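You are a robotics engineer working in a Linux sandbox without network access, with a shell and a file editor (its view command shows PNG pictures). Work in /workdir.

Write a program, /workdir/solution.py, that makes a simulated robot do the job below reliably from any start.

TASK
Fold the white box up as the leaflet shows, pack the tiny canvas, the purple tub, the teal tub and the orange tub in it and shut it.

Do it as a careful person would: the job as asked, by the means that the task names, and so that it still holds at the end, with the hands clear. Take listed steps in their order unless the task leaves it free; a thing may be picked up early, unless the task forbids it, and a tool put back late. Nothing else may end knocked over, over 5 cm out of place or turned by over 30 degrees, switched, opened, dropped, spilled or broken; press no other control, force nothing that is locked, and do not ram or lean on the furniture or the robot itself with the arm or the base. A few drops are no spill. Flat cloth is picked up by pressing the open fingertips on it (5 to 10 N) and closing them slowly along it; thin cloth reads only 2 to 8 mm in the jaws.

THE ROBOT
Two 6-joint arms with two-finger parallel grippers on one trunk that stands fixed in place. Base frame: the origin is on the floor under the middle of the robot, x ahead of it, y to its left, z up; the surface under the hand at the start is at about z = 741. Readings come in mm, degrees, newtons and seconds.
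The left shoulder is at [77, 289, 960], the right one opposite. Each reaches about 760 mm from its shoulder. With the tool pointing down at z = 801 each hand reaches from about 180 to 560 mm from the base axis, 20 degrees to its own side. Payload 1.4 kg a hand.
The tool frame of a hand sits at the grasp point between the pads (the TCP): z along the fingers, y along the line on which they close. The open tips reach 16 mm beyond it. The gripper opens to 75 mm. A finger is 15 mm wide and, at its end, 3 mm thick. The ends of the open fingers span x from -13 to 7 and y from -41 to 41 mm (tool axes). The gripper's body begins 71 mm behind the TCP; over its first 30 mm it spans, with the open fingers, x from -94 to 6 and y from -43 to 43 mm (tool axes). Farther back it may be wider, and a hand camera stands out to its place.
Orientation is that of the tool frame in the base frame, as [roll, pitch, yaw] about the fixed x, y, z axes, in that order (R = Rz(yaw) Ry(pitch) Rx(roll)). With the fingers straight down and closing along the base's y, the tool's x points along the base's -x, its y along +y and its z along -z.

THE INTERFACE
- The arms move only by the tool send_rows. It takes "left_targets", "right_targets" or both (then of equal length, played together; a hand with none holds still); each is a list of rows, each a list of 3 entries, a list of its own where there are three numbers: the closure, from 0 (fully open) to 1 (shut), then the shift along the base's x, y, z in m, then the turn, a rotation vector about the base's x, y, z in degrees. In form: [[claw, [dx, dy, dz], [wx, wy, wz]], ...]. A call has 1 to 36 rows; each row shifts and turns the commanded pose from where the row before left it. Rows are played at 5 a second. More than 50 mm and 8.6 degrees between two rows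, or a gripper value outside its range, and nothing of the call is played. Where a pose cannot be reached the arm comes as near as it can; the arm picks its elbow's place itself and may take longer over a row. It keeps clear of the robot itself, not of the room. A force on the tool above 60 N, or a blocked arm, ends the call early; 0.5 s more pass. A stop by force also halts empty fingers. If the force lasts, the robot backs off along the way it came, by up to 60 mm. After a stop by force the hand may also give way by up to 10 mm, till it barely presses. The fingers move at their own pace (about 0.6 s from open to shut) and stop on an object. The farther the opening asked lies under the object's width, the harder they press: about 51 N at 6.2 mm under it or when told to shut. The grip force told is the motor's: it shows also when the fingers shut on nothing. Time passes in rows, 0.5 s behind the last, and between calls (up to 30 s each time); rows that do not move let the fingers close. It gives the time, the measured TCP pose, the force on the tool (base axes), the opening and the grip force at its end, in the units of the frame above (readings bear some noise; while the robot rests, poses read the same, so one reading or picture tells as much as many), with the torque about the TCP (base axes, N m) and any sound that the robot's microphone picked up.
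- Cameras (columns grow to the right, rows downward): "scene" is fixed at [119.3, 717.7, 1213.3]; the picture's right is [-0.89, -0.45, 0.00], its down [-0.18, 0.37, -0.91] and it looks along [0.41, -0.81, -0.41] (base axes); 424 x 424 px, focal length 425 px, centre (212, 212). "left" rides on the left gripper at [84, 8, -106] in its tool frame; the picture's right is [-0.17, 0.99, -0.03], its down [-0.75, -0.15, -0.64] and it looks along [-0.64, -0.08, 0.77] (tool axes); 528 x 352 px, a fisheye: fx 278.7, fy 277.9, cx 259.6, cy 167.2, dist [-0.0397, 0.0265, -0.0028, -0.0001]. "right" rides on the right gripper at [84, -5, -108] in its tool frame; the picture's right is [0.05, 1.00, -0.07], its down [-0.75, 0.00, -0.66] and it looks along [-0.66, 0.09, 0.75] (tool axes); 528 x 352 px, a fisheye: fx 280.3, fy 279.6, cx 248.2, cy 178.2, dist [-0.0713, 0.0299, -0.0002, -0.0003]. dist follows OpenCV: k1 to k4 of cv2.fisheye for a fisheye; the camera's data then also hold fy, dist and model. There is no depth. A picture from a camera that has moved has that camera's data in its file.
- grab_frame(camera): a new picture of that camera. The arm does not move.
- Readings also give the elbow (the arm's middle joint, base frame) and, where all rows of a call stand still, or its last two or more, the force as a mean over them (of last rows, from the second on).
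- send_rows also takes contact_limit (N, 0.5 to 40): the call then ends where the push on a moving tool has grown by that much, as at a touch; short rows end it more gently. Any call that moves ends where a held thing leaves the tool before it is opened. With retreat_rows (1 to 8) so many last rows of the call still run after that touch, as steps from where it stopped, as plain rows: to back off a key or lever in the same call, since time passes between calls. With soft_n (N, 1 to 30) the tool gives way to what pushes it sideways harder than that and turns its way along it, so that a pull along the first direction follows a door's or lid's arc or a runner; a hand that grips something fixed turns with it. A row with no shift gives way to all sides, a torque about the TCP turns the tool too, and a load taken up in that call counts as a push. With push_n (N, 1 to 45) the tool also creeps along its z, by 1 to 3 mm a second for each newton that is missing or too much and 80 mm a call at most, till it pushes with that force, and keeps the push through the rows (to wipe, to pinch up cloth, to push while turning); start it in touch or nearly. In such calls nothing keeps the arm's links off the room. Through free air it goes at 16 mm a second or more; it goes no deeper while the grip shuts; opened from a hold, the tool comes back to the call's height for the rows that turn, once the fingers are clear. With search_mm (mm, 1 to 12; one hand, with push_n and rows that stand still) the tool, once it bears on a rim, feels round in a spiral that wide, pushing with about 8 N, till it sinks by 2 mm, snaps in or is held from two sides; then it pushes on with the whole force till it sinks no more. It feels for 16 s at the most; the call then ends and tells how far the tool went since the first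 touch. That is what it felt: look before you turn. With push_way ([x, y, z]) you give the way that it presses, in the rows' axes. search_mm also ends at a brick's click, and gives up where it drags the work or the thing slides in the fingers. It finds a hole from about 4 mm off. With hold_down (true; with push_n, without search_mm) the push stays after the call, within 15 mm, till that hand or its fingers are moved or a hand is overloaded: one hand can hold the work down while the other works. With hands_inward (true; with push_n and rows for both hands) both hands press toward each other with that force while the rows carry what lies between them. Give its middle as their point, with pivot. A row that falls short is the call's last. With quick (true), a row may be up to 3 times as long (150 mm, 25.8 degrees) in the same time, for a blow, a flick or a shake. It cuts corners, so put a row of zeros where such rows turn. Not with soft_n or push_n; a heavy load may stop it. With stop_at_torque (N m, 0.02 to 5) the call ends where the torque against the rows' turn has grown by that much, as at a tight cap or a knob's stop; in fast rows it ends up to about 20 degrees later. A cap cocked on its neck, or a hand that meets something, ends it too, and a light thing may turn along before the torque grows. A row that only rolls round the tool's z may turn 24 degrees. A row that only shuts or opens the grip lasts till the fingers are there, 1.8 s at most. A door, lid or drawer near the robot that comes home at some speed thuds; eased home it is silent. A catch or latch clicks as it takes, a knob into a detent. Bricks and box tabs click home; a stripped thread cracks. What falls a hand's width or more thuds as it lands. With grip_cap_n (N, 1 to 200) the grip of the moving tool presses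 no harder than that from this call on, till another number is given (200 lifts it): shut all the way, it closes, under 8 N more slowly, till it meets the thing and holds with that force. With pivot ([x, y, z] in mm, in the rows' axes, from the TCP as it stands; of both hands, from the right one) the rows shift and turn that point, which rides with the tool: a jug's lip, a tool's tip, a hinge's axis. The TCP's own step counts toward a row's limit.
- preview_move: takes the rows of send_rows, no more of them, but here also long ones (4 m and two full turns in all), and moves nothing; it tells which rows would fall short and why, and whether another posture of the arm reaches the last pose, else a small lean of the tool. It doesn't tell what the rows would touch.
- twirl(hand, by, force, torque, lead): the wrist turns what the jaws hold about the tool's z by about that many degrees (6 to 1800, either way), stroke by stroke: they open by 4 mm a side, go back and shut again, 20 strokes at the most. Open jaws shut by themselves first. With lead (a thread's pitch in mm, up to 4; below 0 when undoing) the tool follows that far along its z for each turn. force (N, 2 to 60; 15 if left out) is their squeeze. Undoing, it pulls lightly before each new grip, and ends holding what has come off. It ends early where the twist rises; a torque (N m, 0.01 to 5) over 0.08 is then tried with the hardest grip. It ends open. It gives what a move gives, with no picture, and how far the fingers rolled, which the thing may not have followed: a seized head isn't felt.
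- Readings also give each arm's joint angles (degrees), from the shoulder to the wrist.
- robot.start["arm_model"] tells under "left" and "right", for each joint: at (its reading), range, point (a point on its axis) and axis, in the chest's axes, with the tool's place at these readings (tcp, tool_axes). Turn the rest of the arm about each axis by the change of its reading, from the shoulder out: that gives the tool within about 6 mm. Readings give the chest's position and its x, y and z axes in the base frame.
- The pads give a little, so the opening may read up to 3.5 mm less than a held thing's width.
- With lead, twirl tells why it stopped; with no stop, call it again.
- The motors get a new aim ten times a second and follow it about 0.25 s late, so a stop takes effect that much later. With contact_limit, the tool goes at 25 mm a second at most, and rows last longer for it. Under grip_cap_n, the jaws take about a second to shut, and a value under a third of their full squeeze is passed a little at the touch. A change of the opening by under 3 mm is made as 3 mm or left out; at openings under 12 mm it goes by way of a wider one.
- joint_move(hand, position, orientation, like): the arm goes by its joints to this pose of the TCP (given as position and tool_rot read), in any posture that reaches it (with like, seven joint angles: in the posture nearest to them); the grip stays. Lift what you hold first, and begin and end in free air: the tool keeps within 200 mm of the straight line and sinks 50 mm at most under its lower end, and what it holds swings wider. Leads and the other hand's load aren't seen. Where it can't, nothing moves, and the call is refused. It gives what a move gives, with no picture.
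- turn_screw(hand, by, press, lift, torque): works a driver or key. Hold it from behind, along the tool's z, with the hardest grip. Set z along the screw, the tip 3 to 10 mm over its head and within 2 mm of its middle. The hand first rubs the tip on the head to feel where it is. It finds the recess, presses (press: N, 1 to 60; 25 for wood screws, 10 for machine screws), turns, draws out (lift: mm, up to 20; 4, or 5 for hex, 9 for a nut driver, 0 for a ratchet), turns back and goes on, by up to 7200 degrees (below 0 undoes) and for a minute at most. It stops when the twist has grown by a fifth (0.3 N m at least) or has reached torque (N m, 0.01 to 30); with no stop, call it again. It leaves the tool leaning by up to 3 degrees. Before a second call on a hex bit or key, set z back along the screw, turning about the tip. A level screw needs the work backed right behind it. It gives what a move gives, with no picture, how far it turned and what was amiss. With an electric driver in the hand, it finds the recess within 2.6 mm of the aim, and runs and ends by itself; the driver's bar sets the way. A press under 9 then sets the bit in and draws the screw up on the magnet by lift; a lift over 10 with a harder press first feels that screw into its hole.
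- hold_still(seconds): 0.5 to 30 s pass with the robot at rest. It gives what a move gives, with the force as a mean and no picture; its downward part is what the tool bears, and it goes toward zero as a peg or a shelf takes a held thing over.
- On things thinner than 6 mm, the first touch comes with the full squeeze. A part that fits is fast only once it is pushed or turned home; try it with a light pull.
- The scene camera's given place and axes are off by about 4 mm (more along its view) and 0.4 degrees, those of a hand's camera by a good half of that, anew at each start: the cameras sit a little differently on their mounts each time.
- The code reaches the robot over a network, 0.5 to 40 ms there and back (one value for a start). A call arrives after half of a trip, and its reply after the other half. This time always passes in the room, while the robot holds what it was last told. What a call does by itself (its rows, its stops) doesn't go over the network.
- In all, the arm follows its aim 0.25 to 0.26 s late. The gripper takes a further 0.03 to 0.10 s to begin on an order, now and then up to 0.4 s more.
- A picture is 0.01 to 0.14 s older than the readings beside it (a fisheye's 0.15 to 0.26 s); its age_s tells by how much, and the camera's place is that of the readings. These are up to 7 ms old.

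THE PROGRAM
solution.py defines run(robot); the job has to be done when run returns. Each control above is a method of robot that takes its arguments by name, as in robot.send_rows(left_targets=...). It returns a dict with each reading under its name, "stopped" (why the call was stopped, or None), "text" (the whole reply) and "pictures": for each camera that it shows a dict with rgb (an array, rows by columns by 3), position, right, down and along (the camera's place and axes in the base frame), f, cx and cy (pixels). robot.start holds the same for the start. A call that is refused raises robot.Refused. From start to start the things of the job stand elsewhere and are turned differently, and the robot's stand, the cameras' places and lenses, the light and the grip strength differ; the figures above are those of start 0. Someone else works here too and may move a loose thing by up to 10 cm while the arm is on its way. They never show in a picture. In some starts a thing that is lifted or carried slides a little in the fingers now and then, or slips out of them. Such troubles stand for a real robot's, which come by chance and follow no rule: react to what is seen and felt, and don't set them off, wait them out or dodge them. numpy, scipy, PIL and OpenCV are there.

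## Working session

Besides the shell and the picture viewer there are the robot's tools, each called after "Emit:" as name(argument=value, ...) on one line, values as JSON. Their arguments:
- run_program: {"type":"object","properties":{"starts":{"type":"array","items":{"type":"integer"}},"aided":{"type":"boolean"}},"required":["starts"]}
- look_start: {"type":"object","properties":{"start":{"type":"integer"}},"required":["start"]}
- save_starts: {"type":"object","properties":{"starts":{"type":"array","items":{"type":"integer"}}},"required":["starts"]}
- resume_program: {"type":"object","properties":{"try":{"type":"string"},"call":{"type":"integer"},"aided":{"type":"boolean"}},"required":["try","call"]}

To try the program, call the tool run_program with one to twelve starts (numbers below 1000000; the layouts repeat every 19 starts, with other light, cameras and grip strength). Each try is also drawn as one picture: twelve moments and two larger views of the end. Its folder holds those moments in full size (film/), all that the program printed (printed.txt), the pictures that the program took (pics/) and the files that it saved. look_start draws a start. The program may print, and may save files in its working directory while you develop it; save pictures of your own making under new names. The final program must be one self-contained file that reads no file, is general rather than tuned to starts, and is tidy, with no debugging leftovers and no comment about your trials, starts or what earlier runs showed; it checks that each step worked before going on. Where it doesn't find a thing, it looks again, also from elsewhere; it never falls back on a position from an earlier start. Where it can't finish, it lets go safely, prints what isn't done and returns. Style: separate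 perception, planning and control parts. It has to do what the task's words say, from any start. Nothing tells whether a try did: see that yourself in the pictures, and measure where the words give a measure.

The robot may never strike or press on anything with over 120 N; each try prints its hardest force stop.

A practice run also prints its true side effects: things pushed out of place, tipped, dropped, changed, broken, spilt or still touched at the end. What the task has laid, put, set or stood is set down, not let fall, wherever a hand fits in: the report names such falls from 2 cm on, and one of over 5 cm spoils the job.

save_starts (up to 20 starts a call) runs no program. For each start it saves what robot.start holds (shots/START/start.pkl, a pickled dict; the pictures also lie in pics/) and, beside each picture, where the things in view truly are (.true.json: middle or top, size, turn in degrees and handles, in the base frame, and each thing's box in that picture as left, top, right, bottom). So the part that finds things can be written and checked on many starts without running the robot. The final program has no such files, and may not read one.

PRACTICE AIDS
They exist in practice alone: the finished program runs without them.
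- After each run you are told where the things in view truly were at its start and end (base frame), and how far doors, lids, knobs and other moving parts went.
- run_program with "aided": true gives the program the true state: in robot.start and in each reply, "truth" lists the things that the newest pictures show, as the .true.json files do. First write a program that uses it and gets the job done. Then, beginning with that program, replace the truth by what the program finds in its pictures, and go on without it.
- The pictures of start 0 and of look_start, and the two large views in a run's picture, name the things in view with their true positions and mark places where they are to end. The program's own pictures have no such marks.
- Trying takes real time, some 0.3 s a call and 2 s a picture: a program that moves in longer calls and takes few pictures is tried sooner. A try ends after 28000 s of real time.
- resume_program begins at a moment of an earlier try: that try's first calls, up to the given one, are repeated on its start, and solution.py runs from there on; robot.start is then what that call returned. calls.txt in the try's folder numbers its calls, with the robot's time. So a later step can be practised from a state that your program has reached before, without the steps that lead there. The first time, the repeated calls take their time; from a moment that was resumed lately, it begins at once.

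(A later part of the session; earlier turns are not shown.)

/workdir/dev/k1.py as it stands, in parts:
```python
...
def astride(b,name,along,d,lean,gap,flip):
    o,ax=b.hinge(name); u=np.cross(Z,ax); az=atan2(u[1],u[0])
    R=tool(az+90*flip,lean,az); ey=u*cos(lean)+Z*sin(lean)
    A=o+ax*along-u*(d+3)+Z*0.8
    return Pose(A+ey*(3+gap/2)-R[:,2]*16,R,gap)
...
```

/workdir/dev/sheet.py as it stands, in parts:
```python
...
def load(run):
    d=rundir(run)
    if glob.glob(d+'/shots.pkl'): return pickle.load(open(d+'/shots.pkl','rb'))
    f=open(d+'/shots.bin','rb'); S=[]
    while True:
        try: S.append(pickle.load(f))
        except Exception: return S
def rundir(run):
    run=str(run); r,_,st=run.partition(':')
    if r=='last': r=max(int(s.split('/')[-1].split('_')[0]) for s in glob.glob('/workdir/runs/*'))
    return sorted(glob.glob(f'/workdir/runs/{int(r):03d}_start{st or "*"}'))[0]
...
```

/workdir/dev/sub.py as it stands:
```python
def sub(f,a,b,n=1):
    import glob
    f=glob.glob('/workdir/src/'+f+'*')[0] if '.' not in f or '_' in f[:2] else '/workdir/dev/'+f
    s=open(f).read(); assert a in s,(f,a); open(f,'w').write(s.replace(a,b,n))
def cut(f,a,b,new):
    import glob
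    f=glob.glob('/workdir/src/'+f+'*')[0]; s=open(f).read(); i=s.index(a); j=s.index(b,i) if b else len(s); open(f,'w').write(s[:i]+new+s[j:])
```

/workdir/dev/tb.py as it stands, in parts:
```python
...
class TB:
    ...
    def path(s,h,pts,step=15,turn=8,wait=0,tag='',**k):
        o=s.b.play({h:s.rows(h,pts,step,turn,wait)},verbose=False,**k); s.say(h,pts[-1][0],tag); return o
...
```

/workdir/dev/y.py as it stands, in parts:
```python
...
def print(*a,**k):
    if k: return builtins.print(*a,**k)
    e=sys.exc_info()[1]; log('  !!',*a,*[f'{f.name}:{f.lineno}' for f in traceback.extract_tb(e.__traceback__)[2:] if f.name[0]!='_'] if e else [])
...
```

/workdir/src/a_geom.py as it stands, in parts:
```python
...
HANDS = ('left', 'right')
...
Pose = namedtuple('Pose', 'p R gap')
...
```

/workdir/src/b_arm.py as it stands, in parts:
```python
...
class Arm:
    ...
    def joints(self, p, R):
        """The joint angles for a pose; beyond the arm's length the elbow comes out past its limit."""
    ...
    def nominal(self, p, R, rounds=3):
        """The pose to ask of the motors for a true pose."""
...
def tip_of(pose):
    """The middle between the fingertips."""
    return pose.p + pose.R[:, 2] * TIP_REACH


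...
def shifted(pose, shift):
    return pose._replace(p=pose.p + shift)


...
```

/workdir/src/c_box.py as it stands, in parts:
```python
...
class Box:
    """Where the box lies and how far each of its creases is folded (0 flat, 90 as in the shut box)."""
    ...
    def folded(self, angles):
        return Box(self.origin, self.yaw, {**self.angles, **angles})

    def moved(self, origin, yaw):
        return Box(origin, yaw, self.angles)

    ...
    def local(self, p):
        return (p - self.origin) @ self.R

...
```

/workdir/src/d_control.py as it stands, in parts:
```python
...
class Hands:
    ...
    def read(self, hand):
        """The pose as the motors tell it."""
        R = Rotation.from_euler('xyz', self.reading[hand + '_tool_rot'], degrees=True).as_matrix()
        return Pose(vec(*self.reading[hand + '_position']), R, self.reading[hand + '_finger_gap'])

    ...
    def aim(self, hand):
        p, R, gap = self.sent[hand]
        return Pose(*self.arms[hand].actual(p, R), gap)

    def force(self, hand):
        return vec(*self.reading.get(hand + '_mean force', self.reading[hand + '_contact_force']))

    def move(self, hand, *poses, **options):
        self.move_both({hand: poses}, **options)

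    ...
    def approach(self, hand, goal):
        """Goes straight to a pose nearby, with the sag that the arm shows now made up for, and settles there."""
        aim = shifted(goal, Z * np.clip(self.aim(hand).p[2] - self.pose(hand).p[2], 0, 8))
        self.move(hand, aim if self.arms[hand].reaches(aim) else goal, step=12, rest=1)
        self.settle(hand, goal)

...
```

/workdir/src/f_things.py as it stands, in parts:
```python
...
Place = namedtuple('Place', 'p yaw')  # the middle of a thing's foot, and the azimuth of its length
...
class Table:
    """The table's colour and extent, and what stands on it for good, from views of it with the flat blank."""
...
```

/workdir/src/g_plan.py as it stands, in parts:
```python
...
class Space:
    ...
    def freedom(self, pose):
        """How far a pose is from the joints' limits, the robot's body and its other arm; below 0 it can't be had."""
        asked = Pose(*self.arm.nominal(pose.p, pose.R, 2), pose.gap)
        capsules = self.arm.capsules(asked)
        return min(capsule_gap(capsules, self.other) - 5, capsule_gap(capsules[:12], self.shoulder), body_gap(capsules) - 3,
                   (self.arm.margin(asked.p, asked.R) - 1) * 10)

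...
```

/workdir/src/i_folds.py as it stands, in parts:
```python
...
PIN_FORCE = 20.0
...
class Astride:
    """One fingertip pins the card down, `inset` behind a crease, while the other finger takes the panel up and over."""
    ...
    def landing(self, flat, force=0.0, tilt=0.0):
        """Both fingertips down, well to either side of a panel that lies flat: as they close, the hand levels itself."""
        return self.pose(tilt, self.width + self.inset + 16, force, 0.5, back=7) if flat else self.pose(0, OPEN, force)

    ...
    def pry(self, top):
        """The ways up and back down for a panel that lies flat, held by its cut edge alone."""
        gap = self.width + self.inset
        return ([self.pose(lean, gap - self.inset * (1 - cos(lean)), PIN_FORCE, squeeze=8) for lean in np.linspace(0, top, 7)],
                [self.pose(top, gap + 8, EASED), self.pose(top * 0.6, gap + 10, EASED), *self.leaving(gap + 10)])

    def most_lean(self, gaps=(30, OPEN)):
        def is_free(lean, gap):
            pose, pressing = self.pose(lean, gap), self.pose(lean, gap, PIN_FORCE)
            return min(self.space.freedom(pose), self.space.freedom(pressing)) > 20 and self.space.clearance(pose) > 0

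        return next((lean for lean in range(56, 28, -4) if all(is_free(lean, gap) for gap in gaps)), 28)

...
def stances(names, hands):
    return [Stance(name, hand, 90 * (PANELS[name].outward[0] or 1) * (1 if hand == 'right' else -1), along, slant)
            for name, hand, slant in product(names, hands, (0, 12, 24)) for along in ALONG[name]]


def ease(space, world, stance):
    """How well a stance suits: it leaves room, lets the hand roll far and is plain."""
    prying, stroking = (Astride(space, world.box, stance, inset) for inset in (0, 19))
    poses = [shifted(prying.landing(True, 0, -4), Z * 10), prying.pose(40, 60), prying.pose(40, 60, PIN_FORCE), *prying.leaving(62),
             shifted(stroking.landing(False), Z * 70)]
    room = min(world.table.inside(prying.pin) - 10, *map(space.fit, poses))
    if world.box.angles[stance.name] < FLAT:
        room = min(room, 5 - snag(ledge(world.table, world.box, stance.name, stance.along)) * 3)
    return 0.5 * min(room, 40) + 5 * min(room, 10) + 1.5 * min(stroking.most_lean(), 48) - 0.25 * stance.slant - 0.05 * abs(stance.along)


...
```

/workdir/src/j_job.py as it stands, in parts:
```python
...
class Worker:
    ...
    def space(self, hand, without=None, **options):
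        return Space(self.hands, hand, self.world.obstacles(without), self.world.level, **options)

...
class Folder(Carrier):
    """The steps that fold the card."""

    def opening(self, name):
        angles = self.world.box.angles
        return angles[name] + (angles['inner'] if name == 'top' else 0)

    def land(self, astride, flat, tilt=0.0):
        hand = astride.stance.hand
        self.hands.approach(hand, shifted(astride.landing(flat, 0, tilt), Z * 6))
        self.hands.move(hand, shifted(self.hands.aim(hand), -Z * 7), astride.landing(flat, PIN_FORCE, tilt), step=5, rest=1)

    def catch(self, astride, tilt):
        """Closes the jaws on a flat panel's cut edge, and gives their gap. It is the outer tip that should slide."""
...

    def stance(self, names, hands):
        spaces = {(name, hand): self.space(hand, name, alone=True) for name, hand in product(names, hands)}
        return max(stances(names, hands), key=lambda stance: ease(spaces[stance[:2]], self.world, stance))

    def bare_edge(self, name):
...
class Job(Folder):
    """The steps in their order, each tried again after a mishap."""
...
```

```bash
cd /workdir/dev && sed -n '/    def land(/,/    def press_side/p' ../src/j_job.py; sed -n '/^def ledge/,/^def [a-rt-z]/p' ../src/h_layout.py; python3 cs.py '07[0-2]*' | tail -30; awk '/^fold_lid_flaps/{f=1} f' ../runs/072_start32/log.txt | cut -c1-100 | tr '\n' ';'
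```

```text
    def land(self, astride, flat, tilt=0.0):
        hand = astride.stance.hand
        self.hands.approach(hand, shifted(astride.landing(flat, 0, tilt), Z * 6))
        self.hands.move(hand, shifted(self.hands.aim(hand), -Z * 7), astride.landing(flat, PIN_FORCE, tilt), step=5, rest=1)

    def catch(self, astride, tilt):
        """Closes the jaws on a flat panel's cut edge, and gives their gap. It is the outer tip that should slide."""
        hands, hand, least = self.hands, astride.stance.hand, astride.width + astride.inset - 1.5
        for _ in range(6):
            self.land(astride, True, tilt)
            landed = hands.pose(hand)
            hands.move(hand, astride.catching(tilt), step=2, rest=5, grip_cap_n=2 * EDGE_FORCE)
            closed = hands.pose(hand)
            if closed.gap > least:
                return closed.gap
            outer_slid = (tip_of(landed) - tip_of(closed)) @ astride.outward + (landed.gap - closed.gap) / 2
            if closed.gap > least - 4:  # the edge is caught, but the pin has slid onto the panel itself
                astride.pin, tilt = astride.pin - astride.outward * 3, tilt + 0.3
            elif outer_slid < 8:
                astride.pin, tilt = astride.pin - astride.outward * 2, tilt + 1.3
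            else:  # the outer tip has passed over the edge
                astride.pin, tilt = astride.pin + astride.outward * 1.5, tilt - 1.3
            self.lift_off(hand, 12)
        raise Trouble(f'the edge of the {astride.stance.name} could not be caught')

    def crease(self, stance, goal, enough):
        """Folds a panel one-handed, toward `goal` degrees, till it rests at `enough`."""
        name, hand, width = stance.name, stance.hand, WIDTHS[stance.name]
        hands, space, moving = self.hands, self.space(hand, name), 'inner' if name == 'top' else name
        for attempt in range(8):
            angle = self.opening(name)
            if angle >= enough:
                return
            flat = angle < FLAT
            inset = -3.0 * (name == 'top') if flat else min(width + 3, 70 - width * cos(angle))
            if attempt == 0:
                self.travel(hand, shifted(Astride(space, self.world.box, stance, inset).landing(flat), Z * 12))
                self.survey(hand)
            astride = Astride(space, self.world.box, stance, inset)
            if flat:
                gap = self.catch(astride, (-1.5, -0.3, -2.7)[attempt % 3])
                reached = 40 if name == 'top' else max(astride.most_lean([width]), 40)
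                over, back = Astride(space, self.world.box, stance, max(gap - width, inset)).pry(reached)
            else:
                self.land(astride, False)
                over, back, reached = astride.stroke(angle, goal, np.interp(angle, (65, 80), (25, 33)))
            # A quick roll would lift the pin.
            hands.move(hand, over[0], *over, turn=2.5, rest=10 if reached > 150 else 1, grip_cap_n=EDGE_FORCE)
            hands.move(hand, *back, turn=4, grip_cap_n=200)
            hands.hang_free(hand)
            self.survey(hand, {moving: springs_back_to(reached - 8)})
        raise Trouble(f'the {name} does not stay folded')

    def press_side(self, name):
def ledge(table, box, name, along=0.0):
    """How much table there is beyond the cut edge of a panel that lies flat."""
    crease, axis = box.hinge(name)
    return table.inside(crease + axis * along + np.cross(Z, axis) * WIDTHS[name])


def snag(width):
    """Above 0 for a ledge on which a finger would catch the table's edge instead of the card's."""
    return 10 - abs(width - 6)


def work_place(table):
ns first 12 ok 11 pin 1 rode 0 stuck 0 clear [4.7 4.9 6.2 8.3] pinslide [3.4 5.4 6.7] edge [1.9 5.  7.4] gap [3.1 5.3 6. ]
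ns later 1 ok 1 pin 0 rode 0 stuck 0
fs first 12 ok 11 pin 1 rode 0 stuck 0 clear [3.8 4.8 6.6 9.4] pinslide [2.8 3.6 5.3] edge [-3.3 -0.2  2.1] gap [5.2 6.1 6.5]
fs later 1 ok 1 pin 0 rode 0 stuck 0
top first 12 ok 11 pin 1 rode 0 stuck 0 clear [4.9 5.5 7.  8.8] pinslide [2.3 3.4 5.7] edge [0.6 3.2 6.1] gap [3.  6.4 7.5]
top later 1 ok 1 pin 0 rode 0 stuck 0
flap first 12 ok 12 pin 0 rode 0 stuck 0 clear [5.1 5.7 6.5 7.4] pinslide [2.7 4.  5.2] edge [-1.   2.   3.2] gap [4.3 5.4 6.3]
nw first 15 ok 10 pin 1 rode 0 stuck 4 clear [3.5 4.  5.7 7.6] pinslide [ 4.6  6.4 13.3] edge [ 3.5  6.9 10.5] gap [2.4 4.4 6.1]
nw later 22 ok 1 pin 3 rode 0 stuck 18
fw first 11 ok 11 pin 0 rode 0 stuck 0 clear [5.9 6.7 7.6 9. ] pinslide [1.4 3.6 4.5] edge [-6.7 -1.1  0.2] gap [3.2 5.2 6.5]
fold_lid_flaps #414 t715;  s119 380,67/-1 e2,1 ;  * flap r 0 0 48;  s122 380,67/-1 e1,1 ;  s125 376,72/0 e0,2 flap=16 ;  s128 375,86/-0 e0,-4 flap=37(+12) ;  s131 375,85/-0 e0,2 flap=59 ;  s134 375,85/-0 e1,0 ;  * nw r -16 24 44;  s137 375,85/-0 e-1,1 ;  !! fold lid flaps: the edge of the near wing could not be caught crease:1763 catch:1746;  SEARCHBOX;  s140 362,70/-2 e1,0 ;  s143 362,70/-2 e1,0 ;  draw l fs 380,65 lean 0,0,0 room86;  s146 382,66/-1 e-1,0 ;  s149 382,66/-1 e1,0 ;  * flap r 0 0 48;  s152 382,66/-1 e1,0 ;  * nw r -16 24 44;  s155 382,66/-1 e0,2 ;  !! fold lid flaps: the edge of the near wing could not be caught crease:1763 catch:1746;  SEARCHBOX;  s158 352,39/-2 e1,0 ;  s161 352,39/-2 e2,1 ;  draw l fs 380,65 lean 0,0,0 room86;  s164 382,64/-0 e-1,0 ;  s167 382,64/-0 e2,0 ;  * flap r 0 0 48;  s170 382,64/-0 e1,0 ;  * nw r -16 24 44;  s173 382,64/-0 e-1,2 ;  !! fold lid flaps: the edge of the near wing could not be caught crease:1763 catch:1746;  SEARCHBOX;  s176 365,43/1 e1,0 ;  s179 365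,43/1 e1,0 ;  draw l fs 380,65 lean 0,0,0 room78;  s182 381,65/-0 e-1,0 ;  s185 381,65/-0 e1,0 ;  * flap r 0 0 48;  s188 381,65/-0 e1,0 ;  * nw r -16 24 44;  s191 381,65/-0 e-1,2 ;  !! fold lid flaps: the edge of the near wing could not be caught crease:1763 catch:1746;GAVE UP;END #726 t1207 real 1360;
```

```bash
cd /workdir/dev && grep -E ' (land|catch):' ../runs/072_start32/trace.txt | awk '{n=substr($1,2)+0; if(n>468&&n<580){$2="";print}}' | sed -E 's/:[0-9]+ / /' | head -26; grep -h '\* nw' ../runs/072*/log.txt | sort | uniq -c; cat cs.py; python3 sheet.py 72:32 "[134,135,136]" 1
```

```text
#471  land r -82.3,-221.1,4.0 -146.2,-220.6,2.2 g61.0/61 f0 F3,0,6 q33,17,0,146,6,72,-61
#472  catch r -93.9,-222.1,3.6 -136.1,-222.1,2.4 g39.2/37 f10 F0,1,8 q33,17,0,146,7,73,-61
#476  land r -80.5,-216.9,6.3 -144.4,-216.7,2.3 g61.0/61 f0 F4,3,4 q34,16,0,147,3,73,-60
#477  catch r -99.0,-221.1,3.5 -139.5,-220.6,2.0 g37.5/37 f1 F1,2,7 q33,16,0,148,4,72,-60
#481  land r -84.5,-223.9,3.8 -148.7,-223.7,2.1 g61.3/61 f0 F1,1,2 q32,17,0,146,6,73,-61
#482  catch r -98.7,-225.8,3.3 -143.6,-225.6,3.2 g41.9/37 f18 F-2,-1,17 q32,17,0,146,8,72,-61
#485  land r -79.3,-220.9,5.1 -143.6,-220.3,3.4 g61.3/61 f0 F2,1,11 q32,17,0,145,7,72,-61
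#486  catch r -95.8,-221.7,3.8 -136.3,-221.4,3.7 g37.5/37 f0 F1,2,8 q32,17,0,145,8,71,-61
#490  land r -77.1,-222.5,3.8 -141.7,-221.9,3.8 g61.6/61 f0 F1,0,4 q31,18,0,143,9,72,-62
#491  catch r -90.9,-224.1,3.7 -130.6,-223.9,4.0 g36.7/37 f0 F0,1,7 q31,18,0,143,10,72,-62
#542  land r -79.5,-222.3,3.8 -144.1,-222.2,3.2 g61.6/61 f0 F1,2,3 q28,17,0,145,10,71,-66
#543  catch r -95.7,-225.5,3.8 -137.0,-225.2,4.0 g38.3/37 f0 F1,1,6 q28,17,0,145,11,72,-65
#547  land r -78.3,-223.3,3.8 -142.6,-223.2,4.5 g61.3/61 f0 F1,1,6 q27,18,0,144,12,71,-66
#548  catch r -89.4,-224.9,4.0 -130.2,-224.7,4.3 g37.8/37 f0 F1,1,4 q27,18,0,144,12,71,-66
#552  land r -81.3,-222.0,4.4 -145.9,-221.3,4.0 g61.6/61 f0 F1,2,4 q28,17,0,145,9,71,-65
#553  catch r -94.5,-224.2,3.8 -135.8,-223.9,4.1 g38.3/37 f0 F1,1,5 q28,17,0,145,11,71,-65
#557  land r -79.8,-219.0,6.3 -144.1,-218.5,3.8 g61.3/61 f0 F3,0,9 q28,16,0,147,7,71,-64
#558  catch r -100.3,-220.7,3.9 -140.6,-220.1,3.8 g37.3/37 f0 F1,1,8 q28,16,0,147,8,71,-64
#562  land r -83.4,-224.5,4.4 -147.7,-224.0,4.5 g61.3/61 f0 F1,1,2 q28,17,0,145,10,71,-65
#563  catch r -94.7,-225.7,3.8 -136.3,-225.3,4.1 g38.6/37 f0 F0,1,6 q28,17,0,145,11,71,-65
#567  land r -79.7,-218.8,6.4 -143.9,-218.1,3.7 g61.3/61 f0 F3,1,9 q29,16,0,147,6,72,-64
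#568  catch r -100.4,-221.8,4.0 -140.9,-221.4,4.0 g37.5/37 f0 F1,1,8 q28,16,0,147,8,71,-64
      1   * nw r -16 0 36
      1   * nw r -16 0 40
      1   * nw r -16 0 44
      1   * nw r -16 0 48
      2   * nw r -16 12 44
      1   * nw r -16 24 40
      4   * nw r -16 24 44
      6   * nw r -16 24 48
import glob,re,sys,numpy as np
np.set_printoptions(precision=1,suppress=True,linewidth=200)
R=[]
for f in sorted(glob.glob(f'../runs/{sys.argv[1]}_*/trace.txt')):
    L=[l.split() for l in open(f)]; k=0
    for a,b in zip(L,L[1:]):
        if b[2].startswith(('crease','travel')): k=0
        if a[2].startswith('land') and b[2].startswith('catch') and len(b)>8:
            T=[np.array([[float(x) for x in t.split(',')] for t in l[4:6]]) for l in (a,b)]; c=T[0].mean(0)
            name,ax,sg,cr,w=('flap',1,-1,283.8,45.2) if c[1]<-280 else ('top',1,1,131.7,54.3) if c[1]>100 else ('nf'[int(c[0]>0)]+'w',0,np.sign(c[0]),82.7,45.3) if c[1]<-150 else ('nf'[int(c[0]>0)]+'s',0,np.sign(c[0]),86,52)
            (p0,o0),(p1,o1)=(np.sort(t[:,ax]*sg) for t in T); g,aim=map(float,b[6][1:].split('/'))
            R.append((name,k,o0-1.5-cr-w,cr-p0-1.5,o0-o1,p1-p0,o1-1.5-cr-w,g-aim-8,int(b[7][1:]),f.split('/')[2])); k+=1
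for n in ('ns','fs','top','flap','nw','fw'):
    for first in (1,0):
        A=np.array([r[2:9] for r in R if r[0]==n and (r[1]==0)==first])
        if not len(A): continue
        ok=A[:,5]>-1.5; pin=~ok&(A[:,6]>9); rode=~ok&~pin&(A[:,4]<-2); stuck=~ok&~pin&~rode
        print(n,'first' if first else 'later',len(A),'ok',ok.sum(),'pin',pin.sum(),'rode',rode.sum(),'stuck',stuck.sum(),*(['clear',np.percentile(A[ok|pin,2],[0,10,50,90]),'pinslide',np.percentile(A[:,3],[10,50,90]),'edge',np.percentile(A[ok|pin,4],[0,50,100]),'gap',np.percentile(A[ok,5],[10,50,90])] if first and ok.any() else []))
```

View /workdir/v/s.png

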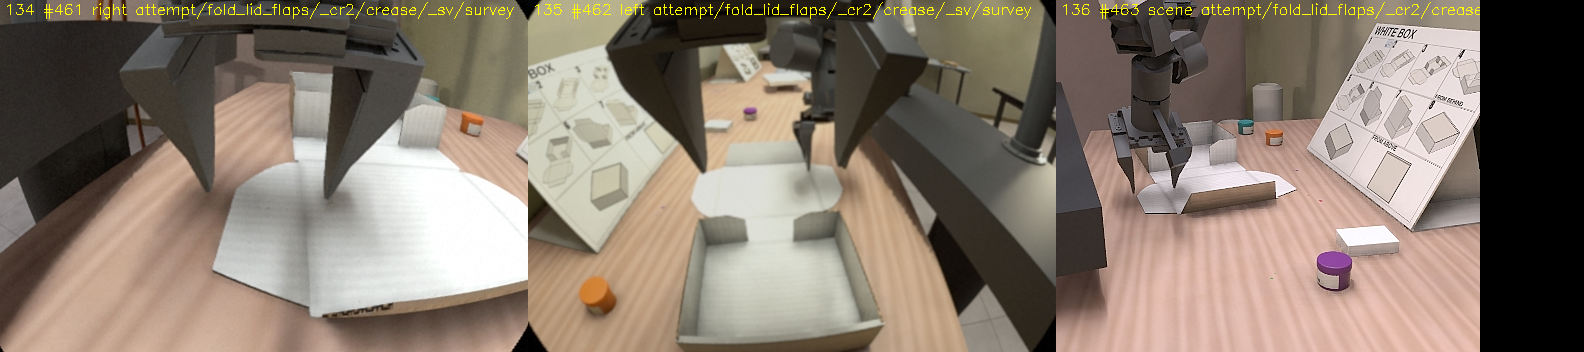

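```bash
cd /workdir/dev && for d in ../runs/072*; do s=$(grep -h '\* nw' $d/log.txt | head -1); grep -E ' (land|catch):' $d/trace.txt | awk '{split($5,a,","); if(a[1]<-50&&a[2]<-150&&a[2]>-270){$1="";$2="";$3="";$4="";print}}' | head -2 | sed -E 's/,-2[0-9.]+,/,/g; s/ +/ /g' | awk -v s="$s" -v d=${d: -2} 'NR==1{$NF="";printf "%s %s %s",d,substr(s,14),$0} NR==2{print}'; done; sed -n '/^class Arm/,$p' ../src/b_arm.py; grep -n "^[A-Z_]* = " ../src/b_arm.py; sed -n 470,472p ../runs/072_start32/calls.txt | cut -c1-300
```

```text
20 0 44 -77.0,1.9 -140.8,0.1 g60.8/61 f0 F1,2,24  -81.4,1.8 -133.2,0.1 g48.9/37 f21 F-2,0,22 q42,21,0,136,22,89,-49
25 24 48 -77.1,2.3 -141.4,1.2 g61.3/61 f0 F3,2,21  -82.4,1.8 -137.9,1.1 g52.5/37 f23 F-2,2,22 q29,14,0,147,5,68,-60
26 24 40 -75.2,5.0 -139.0,3.4 g60.8/61 f0 F1,0,22  -84.2,4.8 -135.0,3.9 g47.8/37 f19 F-3,1,15 q26,18,0,144,12,69,-58
27 24 48 -80.8,2.2 -145.0,1.0 g61.2/61 f0 F3,-1,24  -87.2,0.4 -140.0,-0.0 g49.8/37 f22 F-1,-1,23 q31,13,0,148,6,71,-58
30 24 48 -78.7,3.8 -143.1,3.2 g61.4/61 f0 F0,2,12  -84.8,3.5 -136.8,2.9 g49.0/37 f20 F-1,1,17 q30,14,0,146,7,70,-60
31 12 44 -78.1,2.5 -142.5,1.2 g61.4/61 f0 F4,-3,28  -82.9,2.4 -136.8,1.4 g51.0/37 f24 F-2,0,27 q36,15,0,144,13,80,-57
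32 24 44 -79.7,3.6 -143.7,2.9 g61.0/61 f0 F0,1,7  -92.0,3.4 -132.5,3.2 g37.5/37 f6 F0,1,7 q32,18,0,144,9,72,-62
33 24 48 -79.6,2.7 -143.2,1.7 g60.6/61 f0 F2,1,20  -85.4,2.8 -138.8,2.1 g50.4/37 f22 F-1,0,23 q29,12,0,149,8,70,-65
34 0 36 -75.6,2.4 -139.3,0.4 g60.8/61 f0 F4,-1,25  -79.8,2.3 -133.0,0.7 g50.2/37 f21 F-2,-1,24 q41,26,0,130,25,93,-49
35 0 48 -76.0,2.1 -139.7,0.6 g60.7/61 f0 F2,0,23  -81.3,2.0 -133.1,0.7 g48.8/37 f25 F-2,1,22 q46,22,0,136,22,90,-34
36 24 48 -80.6,1.9 -144.4,0.4 g60.8/61 f0 F4,0,20  -88.7,1.0 -134.0,0.0 g42.3/37 f21 F0,1,21 q29,18,0,145,3,69,-59
37 24 48 -76.7,4.9 -140.5,2.6 g60.8/61 f0 F2,1,10  -89.1,4.5 -136.4,3.6 g44.3/37 f21 F-1,2,12 q27,17,0,149,4,69,-59
class Arm:
    """Kinematics of one arm, with the errors that lie between its motors' readings and its true pose."""

    UPPER, FORE, DROP = 264.0, vec(245, 0, 60), 74.0
    WRIST_TO_TCP = vec(44, 0, 166.3)
    LIMITS = np.array([[-148, 173], [-88, 118], [17, 175], [-88, 88], [2, 178], [-118, 118]], float)
    STIFFNESS = vec(4.0, 5.0, 3.5, 0.22, 0.21, 0.17)  # N m for each degree that a motor is held off its aim
    # Errors: six joint offsets, shift and tilt of the base, sag of two wrist joints (degrees per N m),
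    # three link lengths, shift and turn of the camera on its bracket.
    ERROR_MEAN = np.r_[0, 0.8, np.zeros(8), -0.9, 0.65, 0.85, np.zeros(9)]
    ERROR_SPREAD = np.r_[.7, 1, 1, 1.5, 1.5, 1.5, 6, 3, 4, .4, .4, .2, .3, 1.5, 1.5, 1.5, 2.5, 2.5, 2.5, .4, .4, .4]
    # Capsules (two ends and a radius) in the frames of the fingers, the tool and the links behind it.
    FINGER = [(0, 1.5, 13, 0, 12, -62, 7), (-12, 3, 0, -45, 12, -45, 7), (0, 20, -68, -90, 20, -68, 12)]
    LINKS = [[(-20, 22, -88, -70, 22, -88, 24), (-20, -22, -88, -70, -22, -88, 24), (-6, -42, -82, -6, 42, -82, 12),
              (-44, 0, -100, -44, 0, -170, 36), (-10, 0, -131, 94, 0, -119, 16)],
             [(24, 0, -6, 0, 0, -6, 28)],
             [(71, 0, -3, 65, 0, 28, 34), (50, 0, 40, 0, 0, 74, 36)],
             [(11, 0, -2, -192, 0, 85, 48), (-275, 0, 32, -233, 0, 55, 80)]]

    def __init__(self, hand, chest):
        self.side = 1.0 if hand == 'left' else -1.0
        self.base = vec(*chest) + vec(60, 300 * self.side, 0)
        self.errors = self.ERROR_MEAN.copy()

    def chain(self, q):
        """The TCP, the tool's axes, and each joint's place and axis."""
        R = rot_z(-self.side * q[0])
        shoulder, pitch_axis = self.base + R[:, 0] * 20, R[:, 1]
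        R = R @ rot_y(q[1])
        elbow = shoulder + R[:, 2] * self.UPPER
        R = R @ rot_y(q[2] - 90)
        knuckle = elbow + R @ self.FORE
        R = R @ rot_y(q[3] - 90)
        wrist, tilt_axis = knuckle - R[:, 2] * self.DROP, self.side * R[:, 0]
        R = R @ rot_x(self.side * (q[4] - 90))
        roll_axis = self.side * R[:, 2]
        R = R @ rot_z(self.side * q[5]) @ DOWN
        return (wrist + R @ self.WRIST_TO_TCP, R, np.array([self.base, shoulder, elbow, knuckle, wrist, wrist]),
                np.array([-self.side * Z, pitch_axis, pitch_axis, pitch_axis, tilt_axis, roll_axis]))

    def joints(self, p, R):
        """The joint angles for a pose; beyond the arm's length the elbow comes out past its limit."""
        wrist = p - R @ self.WRIST_TO_TCP - self.base
        azimuth = atan2(wrist[1], wrist[0])
        M = rot_z(-azimuth) @ R @ DOWN
        tilt, pitch, roll = np.degrees(np.arcsin(np.clip(-M[1, 2], -1, 1))), atan2(M[0, 2], M[2, 2]), atan2(M[1, 0], M[1, 1])
        out, up = np.hypot(*wrist[:2]) - 20 + self.DROP * sin(pitch), wrist[2] + self.DROP * cos(pitch)
        fore = norm(self.FORE)
        bend = np.degrees(np.arccos(np.clip((out ** 2 + up ** 2 - self.UPPER ** 2 - fore ** 2) / (2 * self.UPPER * fore), -1, 1)))
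        shoulder = atan2(out, up) - atan2(fore * sin(bend), self.UPPER + fore * cos(bend))
        elbow = bend + atan2(self.FORE[2], self.FORE[0])
        return vec(-self.side * azimuth, shoulder, elbow, pitch - shoulder - elbow + 180, 90 + self.side * tilt, self.side * roll)

    def margin(self, p, R):
        """How many degrees the tightest joint has left at a pose; those of a nearly straight elbow count for little."""
        q = self.joints(p, R)
        return float(min(np.minimum(q - self.LIMITS[:, 0], self.LIMITS[:, 1] - q).min(), 1 + (q[2] - 14) ** 2 / 150))

    def reaches(self, pose, margin=1.0):
        return self.margin(*self.nominal(pose.p, pose.R)) > margin

    def raised(self, pose, height):
        """A pose moved up, with the tool leaning outward as far as the arm's length asks for it."""
        pose, azimuth = shifted(pose, Z * height), self.azimuth(pose.p)
        leaning = (turned(pose, tip_of(pose), vec(sin(azimuth), -cos(azimuth), 0) * lean) for lean in range(0, 25, 4))
        return next((pose for pose in leaning if self.reaches(pose, 2.7)), pose)

    def azimuth(self, p):
        return atan2(p[1] - self.base[1], p[0] - self.base[0])

    def loaded_joints(self, p, R, aim=None):
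        """The joint angles for a pose, and the torques (N m) on two wrist joints: of weight, and of a missed aim."""
        q = self.joints(p, R)
        _, _, at, axes = self.chain(q)
        masses = [(0.45, (at[3] + at[4]) / 2), (0.4, at[4] + R[:, 2] * 10), (0.7, at[4] + R[:, 2] * 80)]
        levers = [sum(kg * (middle - at[j]) for kg, middle in masses[j - 3:]) for j in (3, 4)]
        torques = 9.81e-3 * vec(*(lever[0] * axis[1] - lever[1] * axis[0] for lever, axis in zip(levers, axes[3:5])))
        if aim is not None:
            torques += ((q - self.joints(aim.p, aim.R)) * self.STIFFNESS)[3:5]
        return q, torques

    def bent(self, q, torques, errors):
        """Where the tool truly is at these joint readings, for a set of errors."""
        q = q + errors[:6]
        q[3:5] += errors[11:13] * torques
        p, R, at, _ = self.chain(q)
        p = p + errors[13:16] @ unit(np.diff(at[1:5], axis=0))
        tilt = rot_x(errors[9]) @ rot_y(errors[10])
        return self.base + errors[6:9] + tilt @ (p - self.base), tilt @ R

    def actual(self, p, R, aim=None):
        """The true pose for a pose that the motors read."""
        return self.bent(*self.loaded_joints(p, R, aim), self.errors)

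    def pressing(self, pose, force, point=None):
        """The aim with which the soft arm, held at a pose, exerts a force at a point (the fingertips if none)."""
        q = self.joints(*self.nominal(pose.p, pose.R))
        p, R, at, axes = self.chain(q)
        lever = pose.R[:, 2] * TIP_REACH if point is None else point - pose.p
        torques = (axes * np.cross(p + lever - at, force)).sum(1) / 1000
        bent_p, bent_R, _, _ = self.chain(q + torques * (1 / self.STIFFNESS + np.r_[0, 0, 0, self.errors[11:13], 0]))
        return Pose(pose.p + bent_p - p, bent_R @ R.T @ pose.R, pose.gap)

    def nominal(self, p, R, rounds=3):
        """The pose to ask of the motors for a true pose."""
        asked_p, asked_R = p, R
        for _ in range(rounds):
            if self.margin(asked_p, asked_R) < -6:
                break
            true_p, true_R = self.actual(asked_p, asked_R)
            asked_p, asked_R = asked_p + p - true_p, R @ true_R.T @ asked_R
        return asked_p, asked_R

    def capsules(self, pose):
        """The arm's bulk at a pose: first both fingers (six capsules), then the gripper and the links."""
        p, R, gap = pose
        _, _, at, axes = self.chain(self.joints(p, R))
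        ahead, fore = self.side * axes[4], unit(at[3] - at[2])
        frames = [(R, p + R[:, 1] * gap / 2), (R * [1, -1, 1], p - R[:, 1] * gap / 2), (R, p),
                  (np.c_[ahead, np.cross(ahead, R[:, 2]), -R[:, 2]], at[4]),
                  (np.c_[ahead, axes[3], unit(at[3] - at[4])], at[4]),
                  (np.c_[fore, axes[3], np.cross(fore, axes[3])], at[3])]
        parts = [np.array(part, float) for part in [self.FINGER, self.FINGER] + self.LINKS]
        return np.vstack([np.c_[c[:, :3] @ M.T + o, c[:, 3:6] @ M.T + o, c[:, 6]] for c, (M, o) in zip(parts, frames)])

    def own_bulk(self, pose):
        """The arm's capsules as the robot reckons them when it keeps clear of itself."""
        return self.capsules(Pose(*self.nominal(pose.p, pose.R, 1), pose.gap))


def tips_at(point, R, gap):
    """The pose that puts the middle between the fingertips over a point, their lowest corner at its height."""
    corners = np.array([(x, y * (gap / 2 + FINGER_END), TIP_REACH) for x in (-6, 6.5) for y in (-1, 1)]) @ R.T
    return Pose(point - vec(*(R[:2, 2] * TIP_REACH), corners[:, 2].min()), R, gap)


def tip_of(pose):
    """The middle between the fingertips."""
    return pose.p + pose.R[:, 2] * TIP_REACH


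def with_tip(point, R, gap):
    return Pose(point - R[:, 2] * TIP_REACH, R, gap)


def shifted(pose, shift):
    return pose._replace(p=pose.p + shift)


def turned(pose, pivot, turn):
    M = rot(turn)
    return Pose(pivot + M @ (pose.p - pivot), M @ pose.R, pose.gap)


3:OPEN = 75.0
4:TIP_REACH = 16.0
5:FINGER_END = 3.0
6:BODY = vec(160, 785, 860)  # the robot's own shelf: how far ahead it reaches, and between which heights
470 804.3 s send_rows
471 806.5 s send_rows
472 808.4 s send_rows
```

```bash
cd /workdir/dev && sed -n '/^class Space/,/    def way/p' ../src/g_plan.py; ./py <<'E'
import zlib,base64
def job_at(run,step):
    D=pickle.loads(zlib.decompress(base64.b64decode(open(rundir(run)+f'/state_{step}.txt').read().split()[1])))
    s=load(run)[0]
    class R: start=s['o']
    J=Job(R); W=J.world
    for h in HANDS: J.arms[h].errors=D['errors'][h]; J.hands.sent[h]=Pose(*D['sent'][h])
    W.box=Box(*D['box']); J.work=Box(*D['work']); W.table=Table.__new__(Table); W.table.__dict__=D['table']; W.things={k:Place(*v) for k,v in D['things'].items()}
    return J
J=job_at('72:32','fold_lid_flaps'); J.world.box=J.world.box.moved((375,85,J.world.box.origin[2]),0).folded({'flap':59})
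arm=J.arms['right']; S=J.space('right','near wing',alone=True)
for st in stances(['near wing'],['right']):
    A=Astride(S,J.world.box,st,0)
    for f in (0,20):
        p=A.landing(True,f,-1.5); print(st.slant,f,arm.joints(*arm.nominal(p.p,p.R)),J.world.box.local(tip_of(p)),round(S.freedom(p)),A.most_lean([45]),round(ease(S,J.world,st)))
E
```

```text
class Space:
    """The room that one hand has, between the robot itself, the table and what stands on it."""

    def __init__(self, hands, hand, obstacles, level, load=None, alone=False):
        self.arm, self.obstacles, self.level, self.load = hands.arms[hand], obstacles, level, load
        other = hands.arms[OTHER[hand]]
        poses = [rest_pose(other, level)] if alone else [hands.aim(OTHER[hand]), hands.pose(OTHER[hand])]
        self.other = np.vstack([other.own_bulk(pose) for pose in poses])
        self.shoulder = np.r_[self.arm.base[:2], 900, self.arm.base[:2], 1030, 72][None]

    def freedom(self, pose):
        """How far a pose is from the joints' limits, the robot's body and its other arm; below 0 it can't be had."""
        asked = Pose(*self.arm.nominal(pose.p, pose.R, 2), pose.gap)
        capsules = self.arm.capsules(asked)
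        return min(capsule_gap(capsules, self.other) - 5, capsule_gap(capsules[:12], self.shoulder), body_gap(capsules) - 3,
                   (self.arm.margin(asked.p, asked.R) - 1) * 10)

    def clearance(self, pose):
        """How far the arm, without its fingers, stays from the things on the table."""
        return point_gap(self.arm.capsules(pose)[6:], self.obstacles)

    def fit(self, pose):
        """The room for a hand at work, whose fingers may come close to things."""
        return min(self.freedom(pose), point_gap(self.arm.capsules(pose)[:6], self.obstacles) + 2, self.clearance(pose) - 4)

    def room(self, pose):
        """The room for a hand on its way, with what it holds."""
        capsules = self.arm.capsules(pose)
        load = [np.r_[np.tile(pose.p + pose.R @ self.load[:3], 2), self.load[3]]] if self.load is not None else []
        return min(self.freedom(pose), point_gap(np.vstack([capsules, *load]), self.obstacles) - 12, lowest(capsules) - self.level - 12,
                   capsules[:12, [0, 3]].min() - MAST)

    def joint_way(self, start, goal):
        first, last = self.arm.joints(start.p, start.R), self.arm.joints(goal.p, goal.R)
        count = int(max(norm(goal.p - start.p) / 35, abs(last - first).max() / 7, norm(turn_of(goal.R @ start.R.T)) / 7)) + 1
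        return [Pose(*self.arm.chain(q)[:2], goal.gap) for q in np.linspace(first, last, count + 1)[1:]]

    def way(self, start, goal):
0 0 [ 43.3  27.  128.8  26.6  91.6 -52.7] [-106.3 -224.     0.9] 41 40 119
0 20 [ 43.3  28.1 129.5  22.4  87.4 -52.5] [-109.  -208.2   -9.1] 40 40 119
12 0 [ 38.4  21.2 136.6  16.9  82.  -57.1] [-106.4 -217.6    2.3] 40 44 114
12 20 [ 38.4  22.2 137.4  16.3  80.5 -57. ] [-115.3 -218.4   -4. ] 34 44 114
24 0 [ 31.4  17.5 144.1   7.5  70.8 -62.3] [-106.4 -218.1    3.5] 40 48 119
24 20 [ 31.4  18.2 144.9  10.3  73.1 -62.6] [-121.3 -235.6   -4.3] 29 48 119
```

```bash
cd /workdir/dev && for d in ../runs/068* ../runs/072*; do awk '/\* nw/{if(!g)f=1; g=1} /\* fw|!!/{f=0} f' $d/log.txt | sed -E 's/ +s[0-9]+ ([0-9]+),[^ ]+ e[^ ]+ / \1:/; s/nw=//; s/ +\* nw r -16//' | tr -d '\n'; echo " [${d: -2}]"; done | sort -n; python3 - <<'E'
import glob,numpy as np,collections
R=collections.defaultdict(list)
for f in glob.glob('/workdir/runs/072*/trace.txt'):
    for l in open(f):
        a=l.split()
        if a[2].startswith('land'):
            T=np.array([[float(x) for x in t.split(',')] for t in a[4:6]]); c=T.mean(0)
            name='flap' if c[1]<-270 else 'top' if c[1]>100 else 'nf'[int(c[0]>0)]+('w' if c[1]<-150 else 's')
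            R[name,a[6].endswith('/75')].append(float(a[8].split(',')[2]))
for k in sorted(R): print(k,len(R[k]),np.percentile(R[k],[0,10,50,90,100]).round())
E
```

```text
 0 36 394: 391:20  391:36  391:86  [34]
 0 40 384: 384:14  384:45  384:90  [22]
 0 44 373: 370:25   #404 ['stopped in row 14 (right hand): the arm was blocked (hand on something outside); the commanded pose is now the measured one'] [20]
 0 44 375: 376:17  376:40  376:90  [21]
 0 48 368: 367:18  366:88  [35]
 [26]
 [28]
 12 44 361: 358:26  358:47  358:90  [31]
 12 48 395: 393:18  393:45  392:89  [24]
 24 40 383: 380:18  379:41  379:90  [26]
 24 44 375: [32]
 24 44 381:fs=89(+7)  [32]
 24 44 388: 384:16  384:46  384:90  [29]
 24 48 363: 361:28  362:88  [33]
 24 48 371: 373:19  372:50  370:92  [27]
 24 48 375: 373:18(+3)  373:84  372:84  372:84  371:84  371:84  371:84  371:84  [30]
 24 48 379: 375:19  369:48  364:91  [37]
 24 48 384: 387:26  386:88  [25]
 24 48 387: 386:18  386:48  386:89  [19]
 24 48 397:  catch15 397:17  397:41  398:90  [36]
('flap', False) 12 [21. 21. 24. 29. 30.]
('flap', True) 16 [20. 20. 26. 29. 32.]
('fs', False) 13 [22. 22. 25. 27. 31.]
('fs', True) 19 [20. 22. 24. 26. 28.]
('fw', False) 11 [21. 22. 25. 27. 28.]
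('fw', True) 16 [20. 22. 24. 29. 33.]
('ns', False) 13 [17. 18. 22. 26. 26.]
('ns', True) 26 [16. 16. 24. 26. 28.]
('nw', False) 37 [ 2.  2.  7. 23. 28.]
('nw', True) 25 [ 7. 14. 19. 24. 28.]
('top', False) 13 [17. 18. 21. 24. 25.]
```

```bash
cd /workdir/dev && W=700 ./F 72 20; ./tr 72 20 398 405; grep -h "force stop" ../runs/072_start20/printed.txt; grep -h "stopped" ../runs/072*/log.txt | cut -c1-110; for s in 26 30 31 33 36; do W=600 ./F 72 $s; done
```

```text
== 20
fold_lid_flaps #354 t604 | s107 373,62/1 | * flap r 0 0 52 | s110 373,62/1 | s113 373,62/1 flap=30 | s116 373,65/0 flap=57 | s119 373,65/0 | * nw r -16 0 44 | s122 373,65/0 | s125 370,64/0 nw=25 | #404 ['stopped in row 14 (right hand): the arm was blocked (hand on something outside); the commanded pose is now the measured one'] | !! fold lid flaps: a move ended early: stopped in row 14 (right hand): the arm was blocked (hand on something outside); the commanded pose is now the measured one crease:1770 move:453 move_both:457 play:463 send:531 play:463 send:533 | SEARCHBOX | s128 389,67/3 | s131 389,67/3 | draw l fs 375,65 lean 0,0,0 room55 | s134 375,67/0 | s137 375,67/0 | * flap r 0 0 52 | s
#400 approach r -54,-221,8 -132,-221,8 g75.1/75 f0 F0,-1,0 
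#401 settle r -53,-223,7 -131,-223,8 g75.1/75 f0 F-1,1,0 
#402 land r -53,-224,1 -131,-224,1 g75.1/75 f0 F2,0,21 
#404 crease l -33,32,181 44,32,181 g75.1/75 f0 F-2,1,-1 
#404 crease r -69,-228,8 -78,-228,16 g9.2/9 f0 F0,0,2 
#405 let_go l -33,32,181 44,32,181 g75.1/75 f0 F-1,0,0 
  #404 ['stopped in row 14 (right hand): the arm was blocked (hand on something outside); the commanded pose i
  !! fold lid flaps: a move ended early: stopped in row 14 (right hand): the arm was blocked (hand on somethin
  #734 ['stopped in row 2 (left hand): the force on the tool passed its limit at 68 N (the readings are from a
  !! shut: a move ended early: stopped in row 2 (left hand): the force on the tool passed its limit at 68 N (t
  #808 ['stopped in row 2 (left hand): the force on the tool passed its limit at 69 N (the readings are from a
  !! shut: a move ended early: stopped in row 2 (left hand): the force on the tool passed its limit at 69 N (t
== 26
== 30
fold_lid_flaps #417 t688 | s119 375,64/0 | * flap r 0 0 52 | s122 375,64/0 | s125 375,64/0 flap=19 | s128 375,69/0 flap=50 | s131 375,69/0 flap=63 | s134 375,69/0 | * nw r -16 24 48 | s137 375,69/0 | s140 373,68/0 nw=18(+3) | s143 373,69/0 nw=84 | s146 372,68/0 nw=84 | s149 372,68/0 nw=84 | s152 371,68/0 nw=84 | s155 371,68/0 nw=84 | s158 371,68/0 nw=84 | s161 371,68/0 nw=84 | !! fold lid flaps: the near wing does not stay folded crease:1774 | SEARCHBOX | s164 371,68/0 | s167 371,68/0 | * flap r 0 0 52 | s170 371,68/0 | * nw r -16 12 44 | * fw r 16 0 56 | s173 371,68/0 | s176 370,68/0 fw=19 | 
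== 31
== 33
pack #525 t875 | s161 356,62/-2 | tiny r0 504,-364>382,33 c0 off -4,-3,1 e4,3 | SEARCH purple tub | purp r12 408,-389>390,94 c1 off -59,-450,-1 e4,-1 TILT180 | purp r12 334,-357>390,94 c1 off -4,-5,1 e4,6 TILT180 | teal l0 567,199>326,96 c0 off -2,1,1 | oran l24 613,272>312,36 c2 off -3,-2,1 e3,5
== 36
```

```bash
cd /workdir/dev && ls ../runs | tail -4 && grep -n "def lid_lag\|def shows_shut\|missing / 4\|failed" ../src/*.py; sed -n '/    def land(/,/    def catch/p' ../src/j_job.py; ./tr 72 20 402 404; python3 - <<'E'
import sys
sys.path.insert(0,'.')
from sheet import *
S=load('72:33')
print([(k,s['tag'][-30:]) for k,s in enumerate(S) if 158<k<186 and s['cam']!='scene'])
E
```

```text
073_start34
074_start37
075_start34
076_start37
../src/e_sight.py:266:def shows_shut(views, box):
../src/j_job.py:554:    def lid_lag(self, station, flap, bias):
    def land(self, astride, flat, tilt=0.0):
        hand = astride.stance.hand
        self.hands.approach(hand, shifted(astride.landing(flat, 0, tilt), Z * 6))
        self.hands.move(hand, shifted(self.hands.aim(hand), -Z * 7), astride.landing(flat, PIN_FORCE, tilt), step=5, rest=1)

    def catch(self, astride, tilt):
#402 land r -53,-224,1 -131,-224,1 g75.1/75 f0 F2,0,21 
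#404 crease l -33,32,181 44,32,181 g75.1/75 f0 F-2,1,-1 
#404 crease r -69,-228,8 -78,-228,16 g9.2/9 f0 F0,0,2 
[(159, 'mpt/pack/take_stock/_sv/survey'), (161, 'attempt/pack/_c/carry/spot'), (162, 'attempt/pack/_c/carry/spot'), (163, 'attempt/pack/_c/carry/spot'), (164, 'attempt/pack/_c/carry/spot'), (165, 'empt/pack/_c/carry/_se2/search'), (166, 'empt/pack/_c/carry/_se2/search'), (168, 'empt/pack/_c/carry/_se2/search'), (169, 'empt/pack/_c/carry/_se2/search'), (171, 'attempt/pack/_c/carry/spot'), (172, 'attempt/pack/_c/carry/spot'), (173, 'attempt/pack/_c/carry/spot'), (174, 'attempt/pack/_c/carry/spot'), (175, 'attempt/pack/_c/carry/spot'), (176, 'attempt/pack/_c/carry/spot'), (177, 'tempt/pack/check_contents/spot'), (178, 'tempt/pack/check_contents/spot'), (179, 'tempt/pack/check_contents/spot'), (180, 'mpt/shut/take_stock/_sv/survey'), (181, 'mpt/shut/take_stock/_sv/survey'), (183, 'tempt/shut/tuck_lid/_sv/survey'), (184, 'tempt/shut/tuck_lid/_sv/survey')]
```

```bash
cd /workdir/dev && python3 - <<'E'
from sub import *
sub('j_job','''        hand = astride.stance.hand
        self.hands.approach(hand, shifted(astride.landing(flat, 0, tilt), Z * 6))
        self.hands.move(hand, shifted(self.hands.aim(hand), -Z * 7), astride.landing(flat, PIN_FORCE, tilt), step=5, rest=1)
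''','''        """Sets the pinning tip down, and aims deeper if the soft arm does not press hard enough."""
        hands, hand = self.hands, astride.stance.hand
        hands.approach(hand, shifted(astride.landing(flat, 0, tilt), Z * 6))
        touching = shifted(hands.aim(hand), -Z * (7 + astride.stance.slant / 10))
        hands.move(hand, touching, astride.landing(flat, PIN_FORCE, tilt), step=5, rest=1)
        missing = PIN_FORCE - hands.force(hand)[2]
        if missing > 3:
            astride.pin[2] -= min(missing / 3.5, 4)
            hands.move(hand, astride.landing(flat, PIN_FORCE, tilt), rest=1)
''')
sub('j_job','''                over, back = Astride(space, self.world.box, stance, max(gap - width, inset)).pry(reached)
''','''                prying = Astride(space, self.world.box, stance, max(gap - width, inset))
                prying.pin[2] = astride.pin[2]
                over, back = prying.pry(reached)
''')
sub('j_job','''        return max(stances(names, hands), key=lambda stance: ease(spaces[stance[:2]], self.world, stance))
''','''        best = max(stances(names, hands), key=lambda stance: ease(spaces[stance[:2]], self.world, stance) - 15 * self.tried.count(stance))
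        self.tried += (best,)
        return best
''')
sub('j_job','''    def stance(self, names, hands):
''','''    def stance(self, names, hands):
        """The best stance for one of some panels; after a failure, rather a new one."""
''')
sub('j_job','''    """The steps that fold the card."""

''','''    """The steps that fold the card."""

    tried = ()

''')
sub('i_folds',"- 0.25 * stance.slant","- 0.4 * stance.slant")
E
grep -n "self.stance(" ../src/j_job.py; ./rsm fold_lid_flaps "TRUTH=False; UNTIL='fold_lid_flaps'
_st=stances
def stances(n,h): return [s for s in _st(n,h) if s.name!='near wing' or s.slant==24]" 72:32
```

```text
410:        stance = self.stance([name for name in SIDES if box.angles[name] > FLAT] or SIDES, HANDS)
420:                self.crease(self.stance([name], ['left']), 145, 60)
524:            self.crease(self.stance([name], ['right']), 165, 85)
072_start32 call 414 t715
```

Emit:
resume_program(try="072_start32", call=414, aided=true)

```text
start 32: the program ran to its end; ended at 911 s after 118 calls; force stops 0; side effects: none; picture: runs/077_start32/film.png
truly, at the start (base frame, mm): white box middle [336.0, -132.0, 738.0], turned 169.0 degrees; tiny canvas middle [482.0, -311.0, 746.0], turned 100.0 degrees; white box inside top [336.0, -133.0, 739.0], turned 169.0 degrees; purple tub middle [513.0, -143.0, 752.0], turned -162.0 degrees; teal tub middle [426.0, 111.0, 752.0], turned 161.0 degrees; orange tub middle [538.0, -57.0, 752.0], turned 62.0 degrees; white box back wall middle [316.0, -236.0, 738.0], turned to -0.0 degrees (shut 90.0, open 0.0); white box lid middle [297.0, -336.0, 738.0], turned to 0.0 degrees (shut 90.0, open 0.0); white box right back ear middle [207.0, -214.0, 738.0], turned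 to 0.0 degrees (shut 90.0, open 0.0); white box right lid wing middle [195.0, -320.0, 738.0], turned to 0.0 degrees (shut 90.0, open 0.0); white box left back ear middle [426.0, -256.0, 738.0], turned to 0.0 degrees (shut 90.0, open 0.0); white box left lid wing middle [397.0, -359.0, 738.0], turned to 0.0 degrees (shut 90.0, open 0.0); white box right side middle [226.0, -111.0, 738.0], turned to -0.0 degrees (shut 90.0, open 0.0); white box left side middle [446.0, -153.0, 738.0], turned to -0.0 degrees (shut 90.0, open 0.0); white box lid flap middle [278.0, -432.0, 738.0], turned to 0.0 degrees (shut 90.0, open 0.0); white box front wall middle [356.0, -28.0, 738.0], turned to -0.0 degrees (shut 90.0, open 0.0)
truly, at the end (base frame, mm): white box middle [304.0, 69.0, 738.0], turned 175.0 degrees; tiny canvas middle [487.0, -406.0, 746.0], turned 167.0 degrees; white box inside top [304.0, 68.0, 739.0], turned 175.0 degrees; purple tub middle [402.0, -466.0, 752.0], turned -145.0 degrees; teal tub middle [562.0, 216.0, 752.0], turned 89.0 degrees; orange tub middle [584.0, 98.0, 752.0], turned 78.0 degrees; white box left lid wing middle [370.0, -148.0, 759.0], turned to 86.6 degrees (shut 90.0, open 0.0); white box lid middle [287.0, -138.0, 738.0], turned to 0.0 degrees (shut 90.0, open 0.0); white box lid flap middle [280.0, -227.0, 756.0], turned to 53.3 degrees (shut 90.0, open 0.0); white box left back ear middle [356.0, -15.0, 764.0], turned to 84.6 degrees (shut 90.0, open 0.0); white box back wall middle [296.0, -36.0, 738.0], turned to -0.0 degrees (shut 90.0, open 0.0); white box wall top middle [311.0, 147.0, 790.0], turned to 88.9 degrees (shut 90.0, open 0.0); white box left side middle [390.0, 62.0, 764.0], turned to 89.6 degrees (shut 90.0,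 open 0.0); white box right lid wing middle [205.0, -135.0, 759.0], turned to 91.1 degrees (shut 90.0, open 0.0); white box inner wall middle [310.0, 144.0, 765.0], turned to 90.3 degrees (shut 90.0, open 0.0); white box front wall middle [311.0, 149.0, 764.0], turned to 89.5 degrees (shut 90.0, open 0.0)
truly, parts that move: white box back wall turns from 90 (shut) to 0 (open) degrees: -0 at the start, -1.5 to 0.9 on the way, -0 at the end; white box lid turns from 90 (shut) to 0 (open) degrees: 0 at the start, -0.5 to 1.4 on the way, 0 at the end; white box right back ear turns from 90 (shut) to 0 (open) degrees: 0 at the start, -31.2 to 166.1 on the way, 90.2 at the end; white box right lid wing turns from 90 (shut) to 0 (open) degrees: 0 at the start, 0 to 163.6 on the way, 91.1 at the end; white box left back ear turns from 90 (shut) to 0 (open) degrees: 0 at the start, -33.7 to 150.2 on the way, 84.6 at the end; white box left lid wing turns from 90 (shut) to 0 (open) degrees: 0 at the start, 0 to 151.9 on the way, 86.6 at the end; white box right side turns from 90 (shut) to 0 (open) degrees: -0 at the start, -0 to 154.1 on the way, 89.9 at the end; white box left side turns from 90 (shut) to 0 (open) degrees: -0 at the start, -0 to 155 on the way, 89.6 at the end
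```

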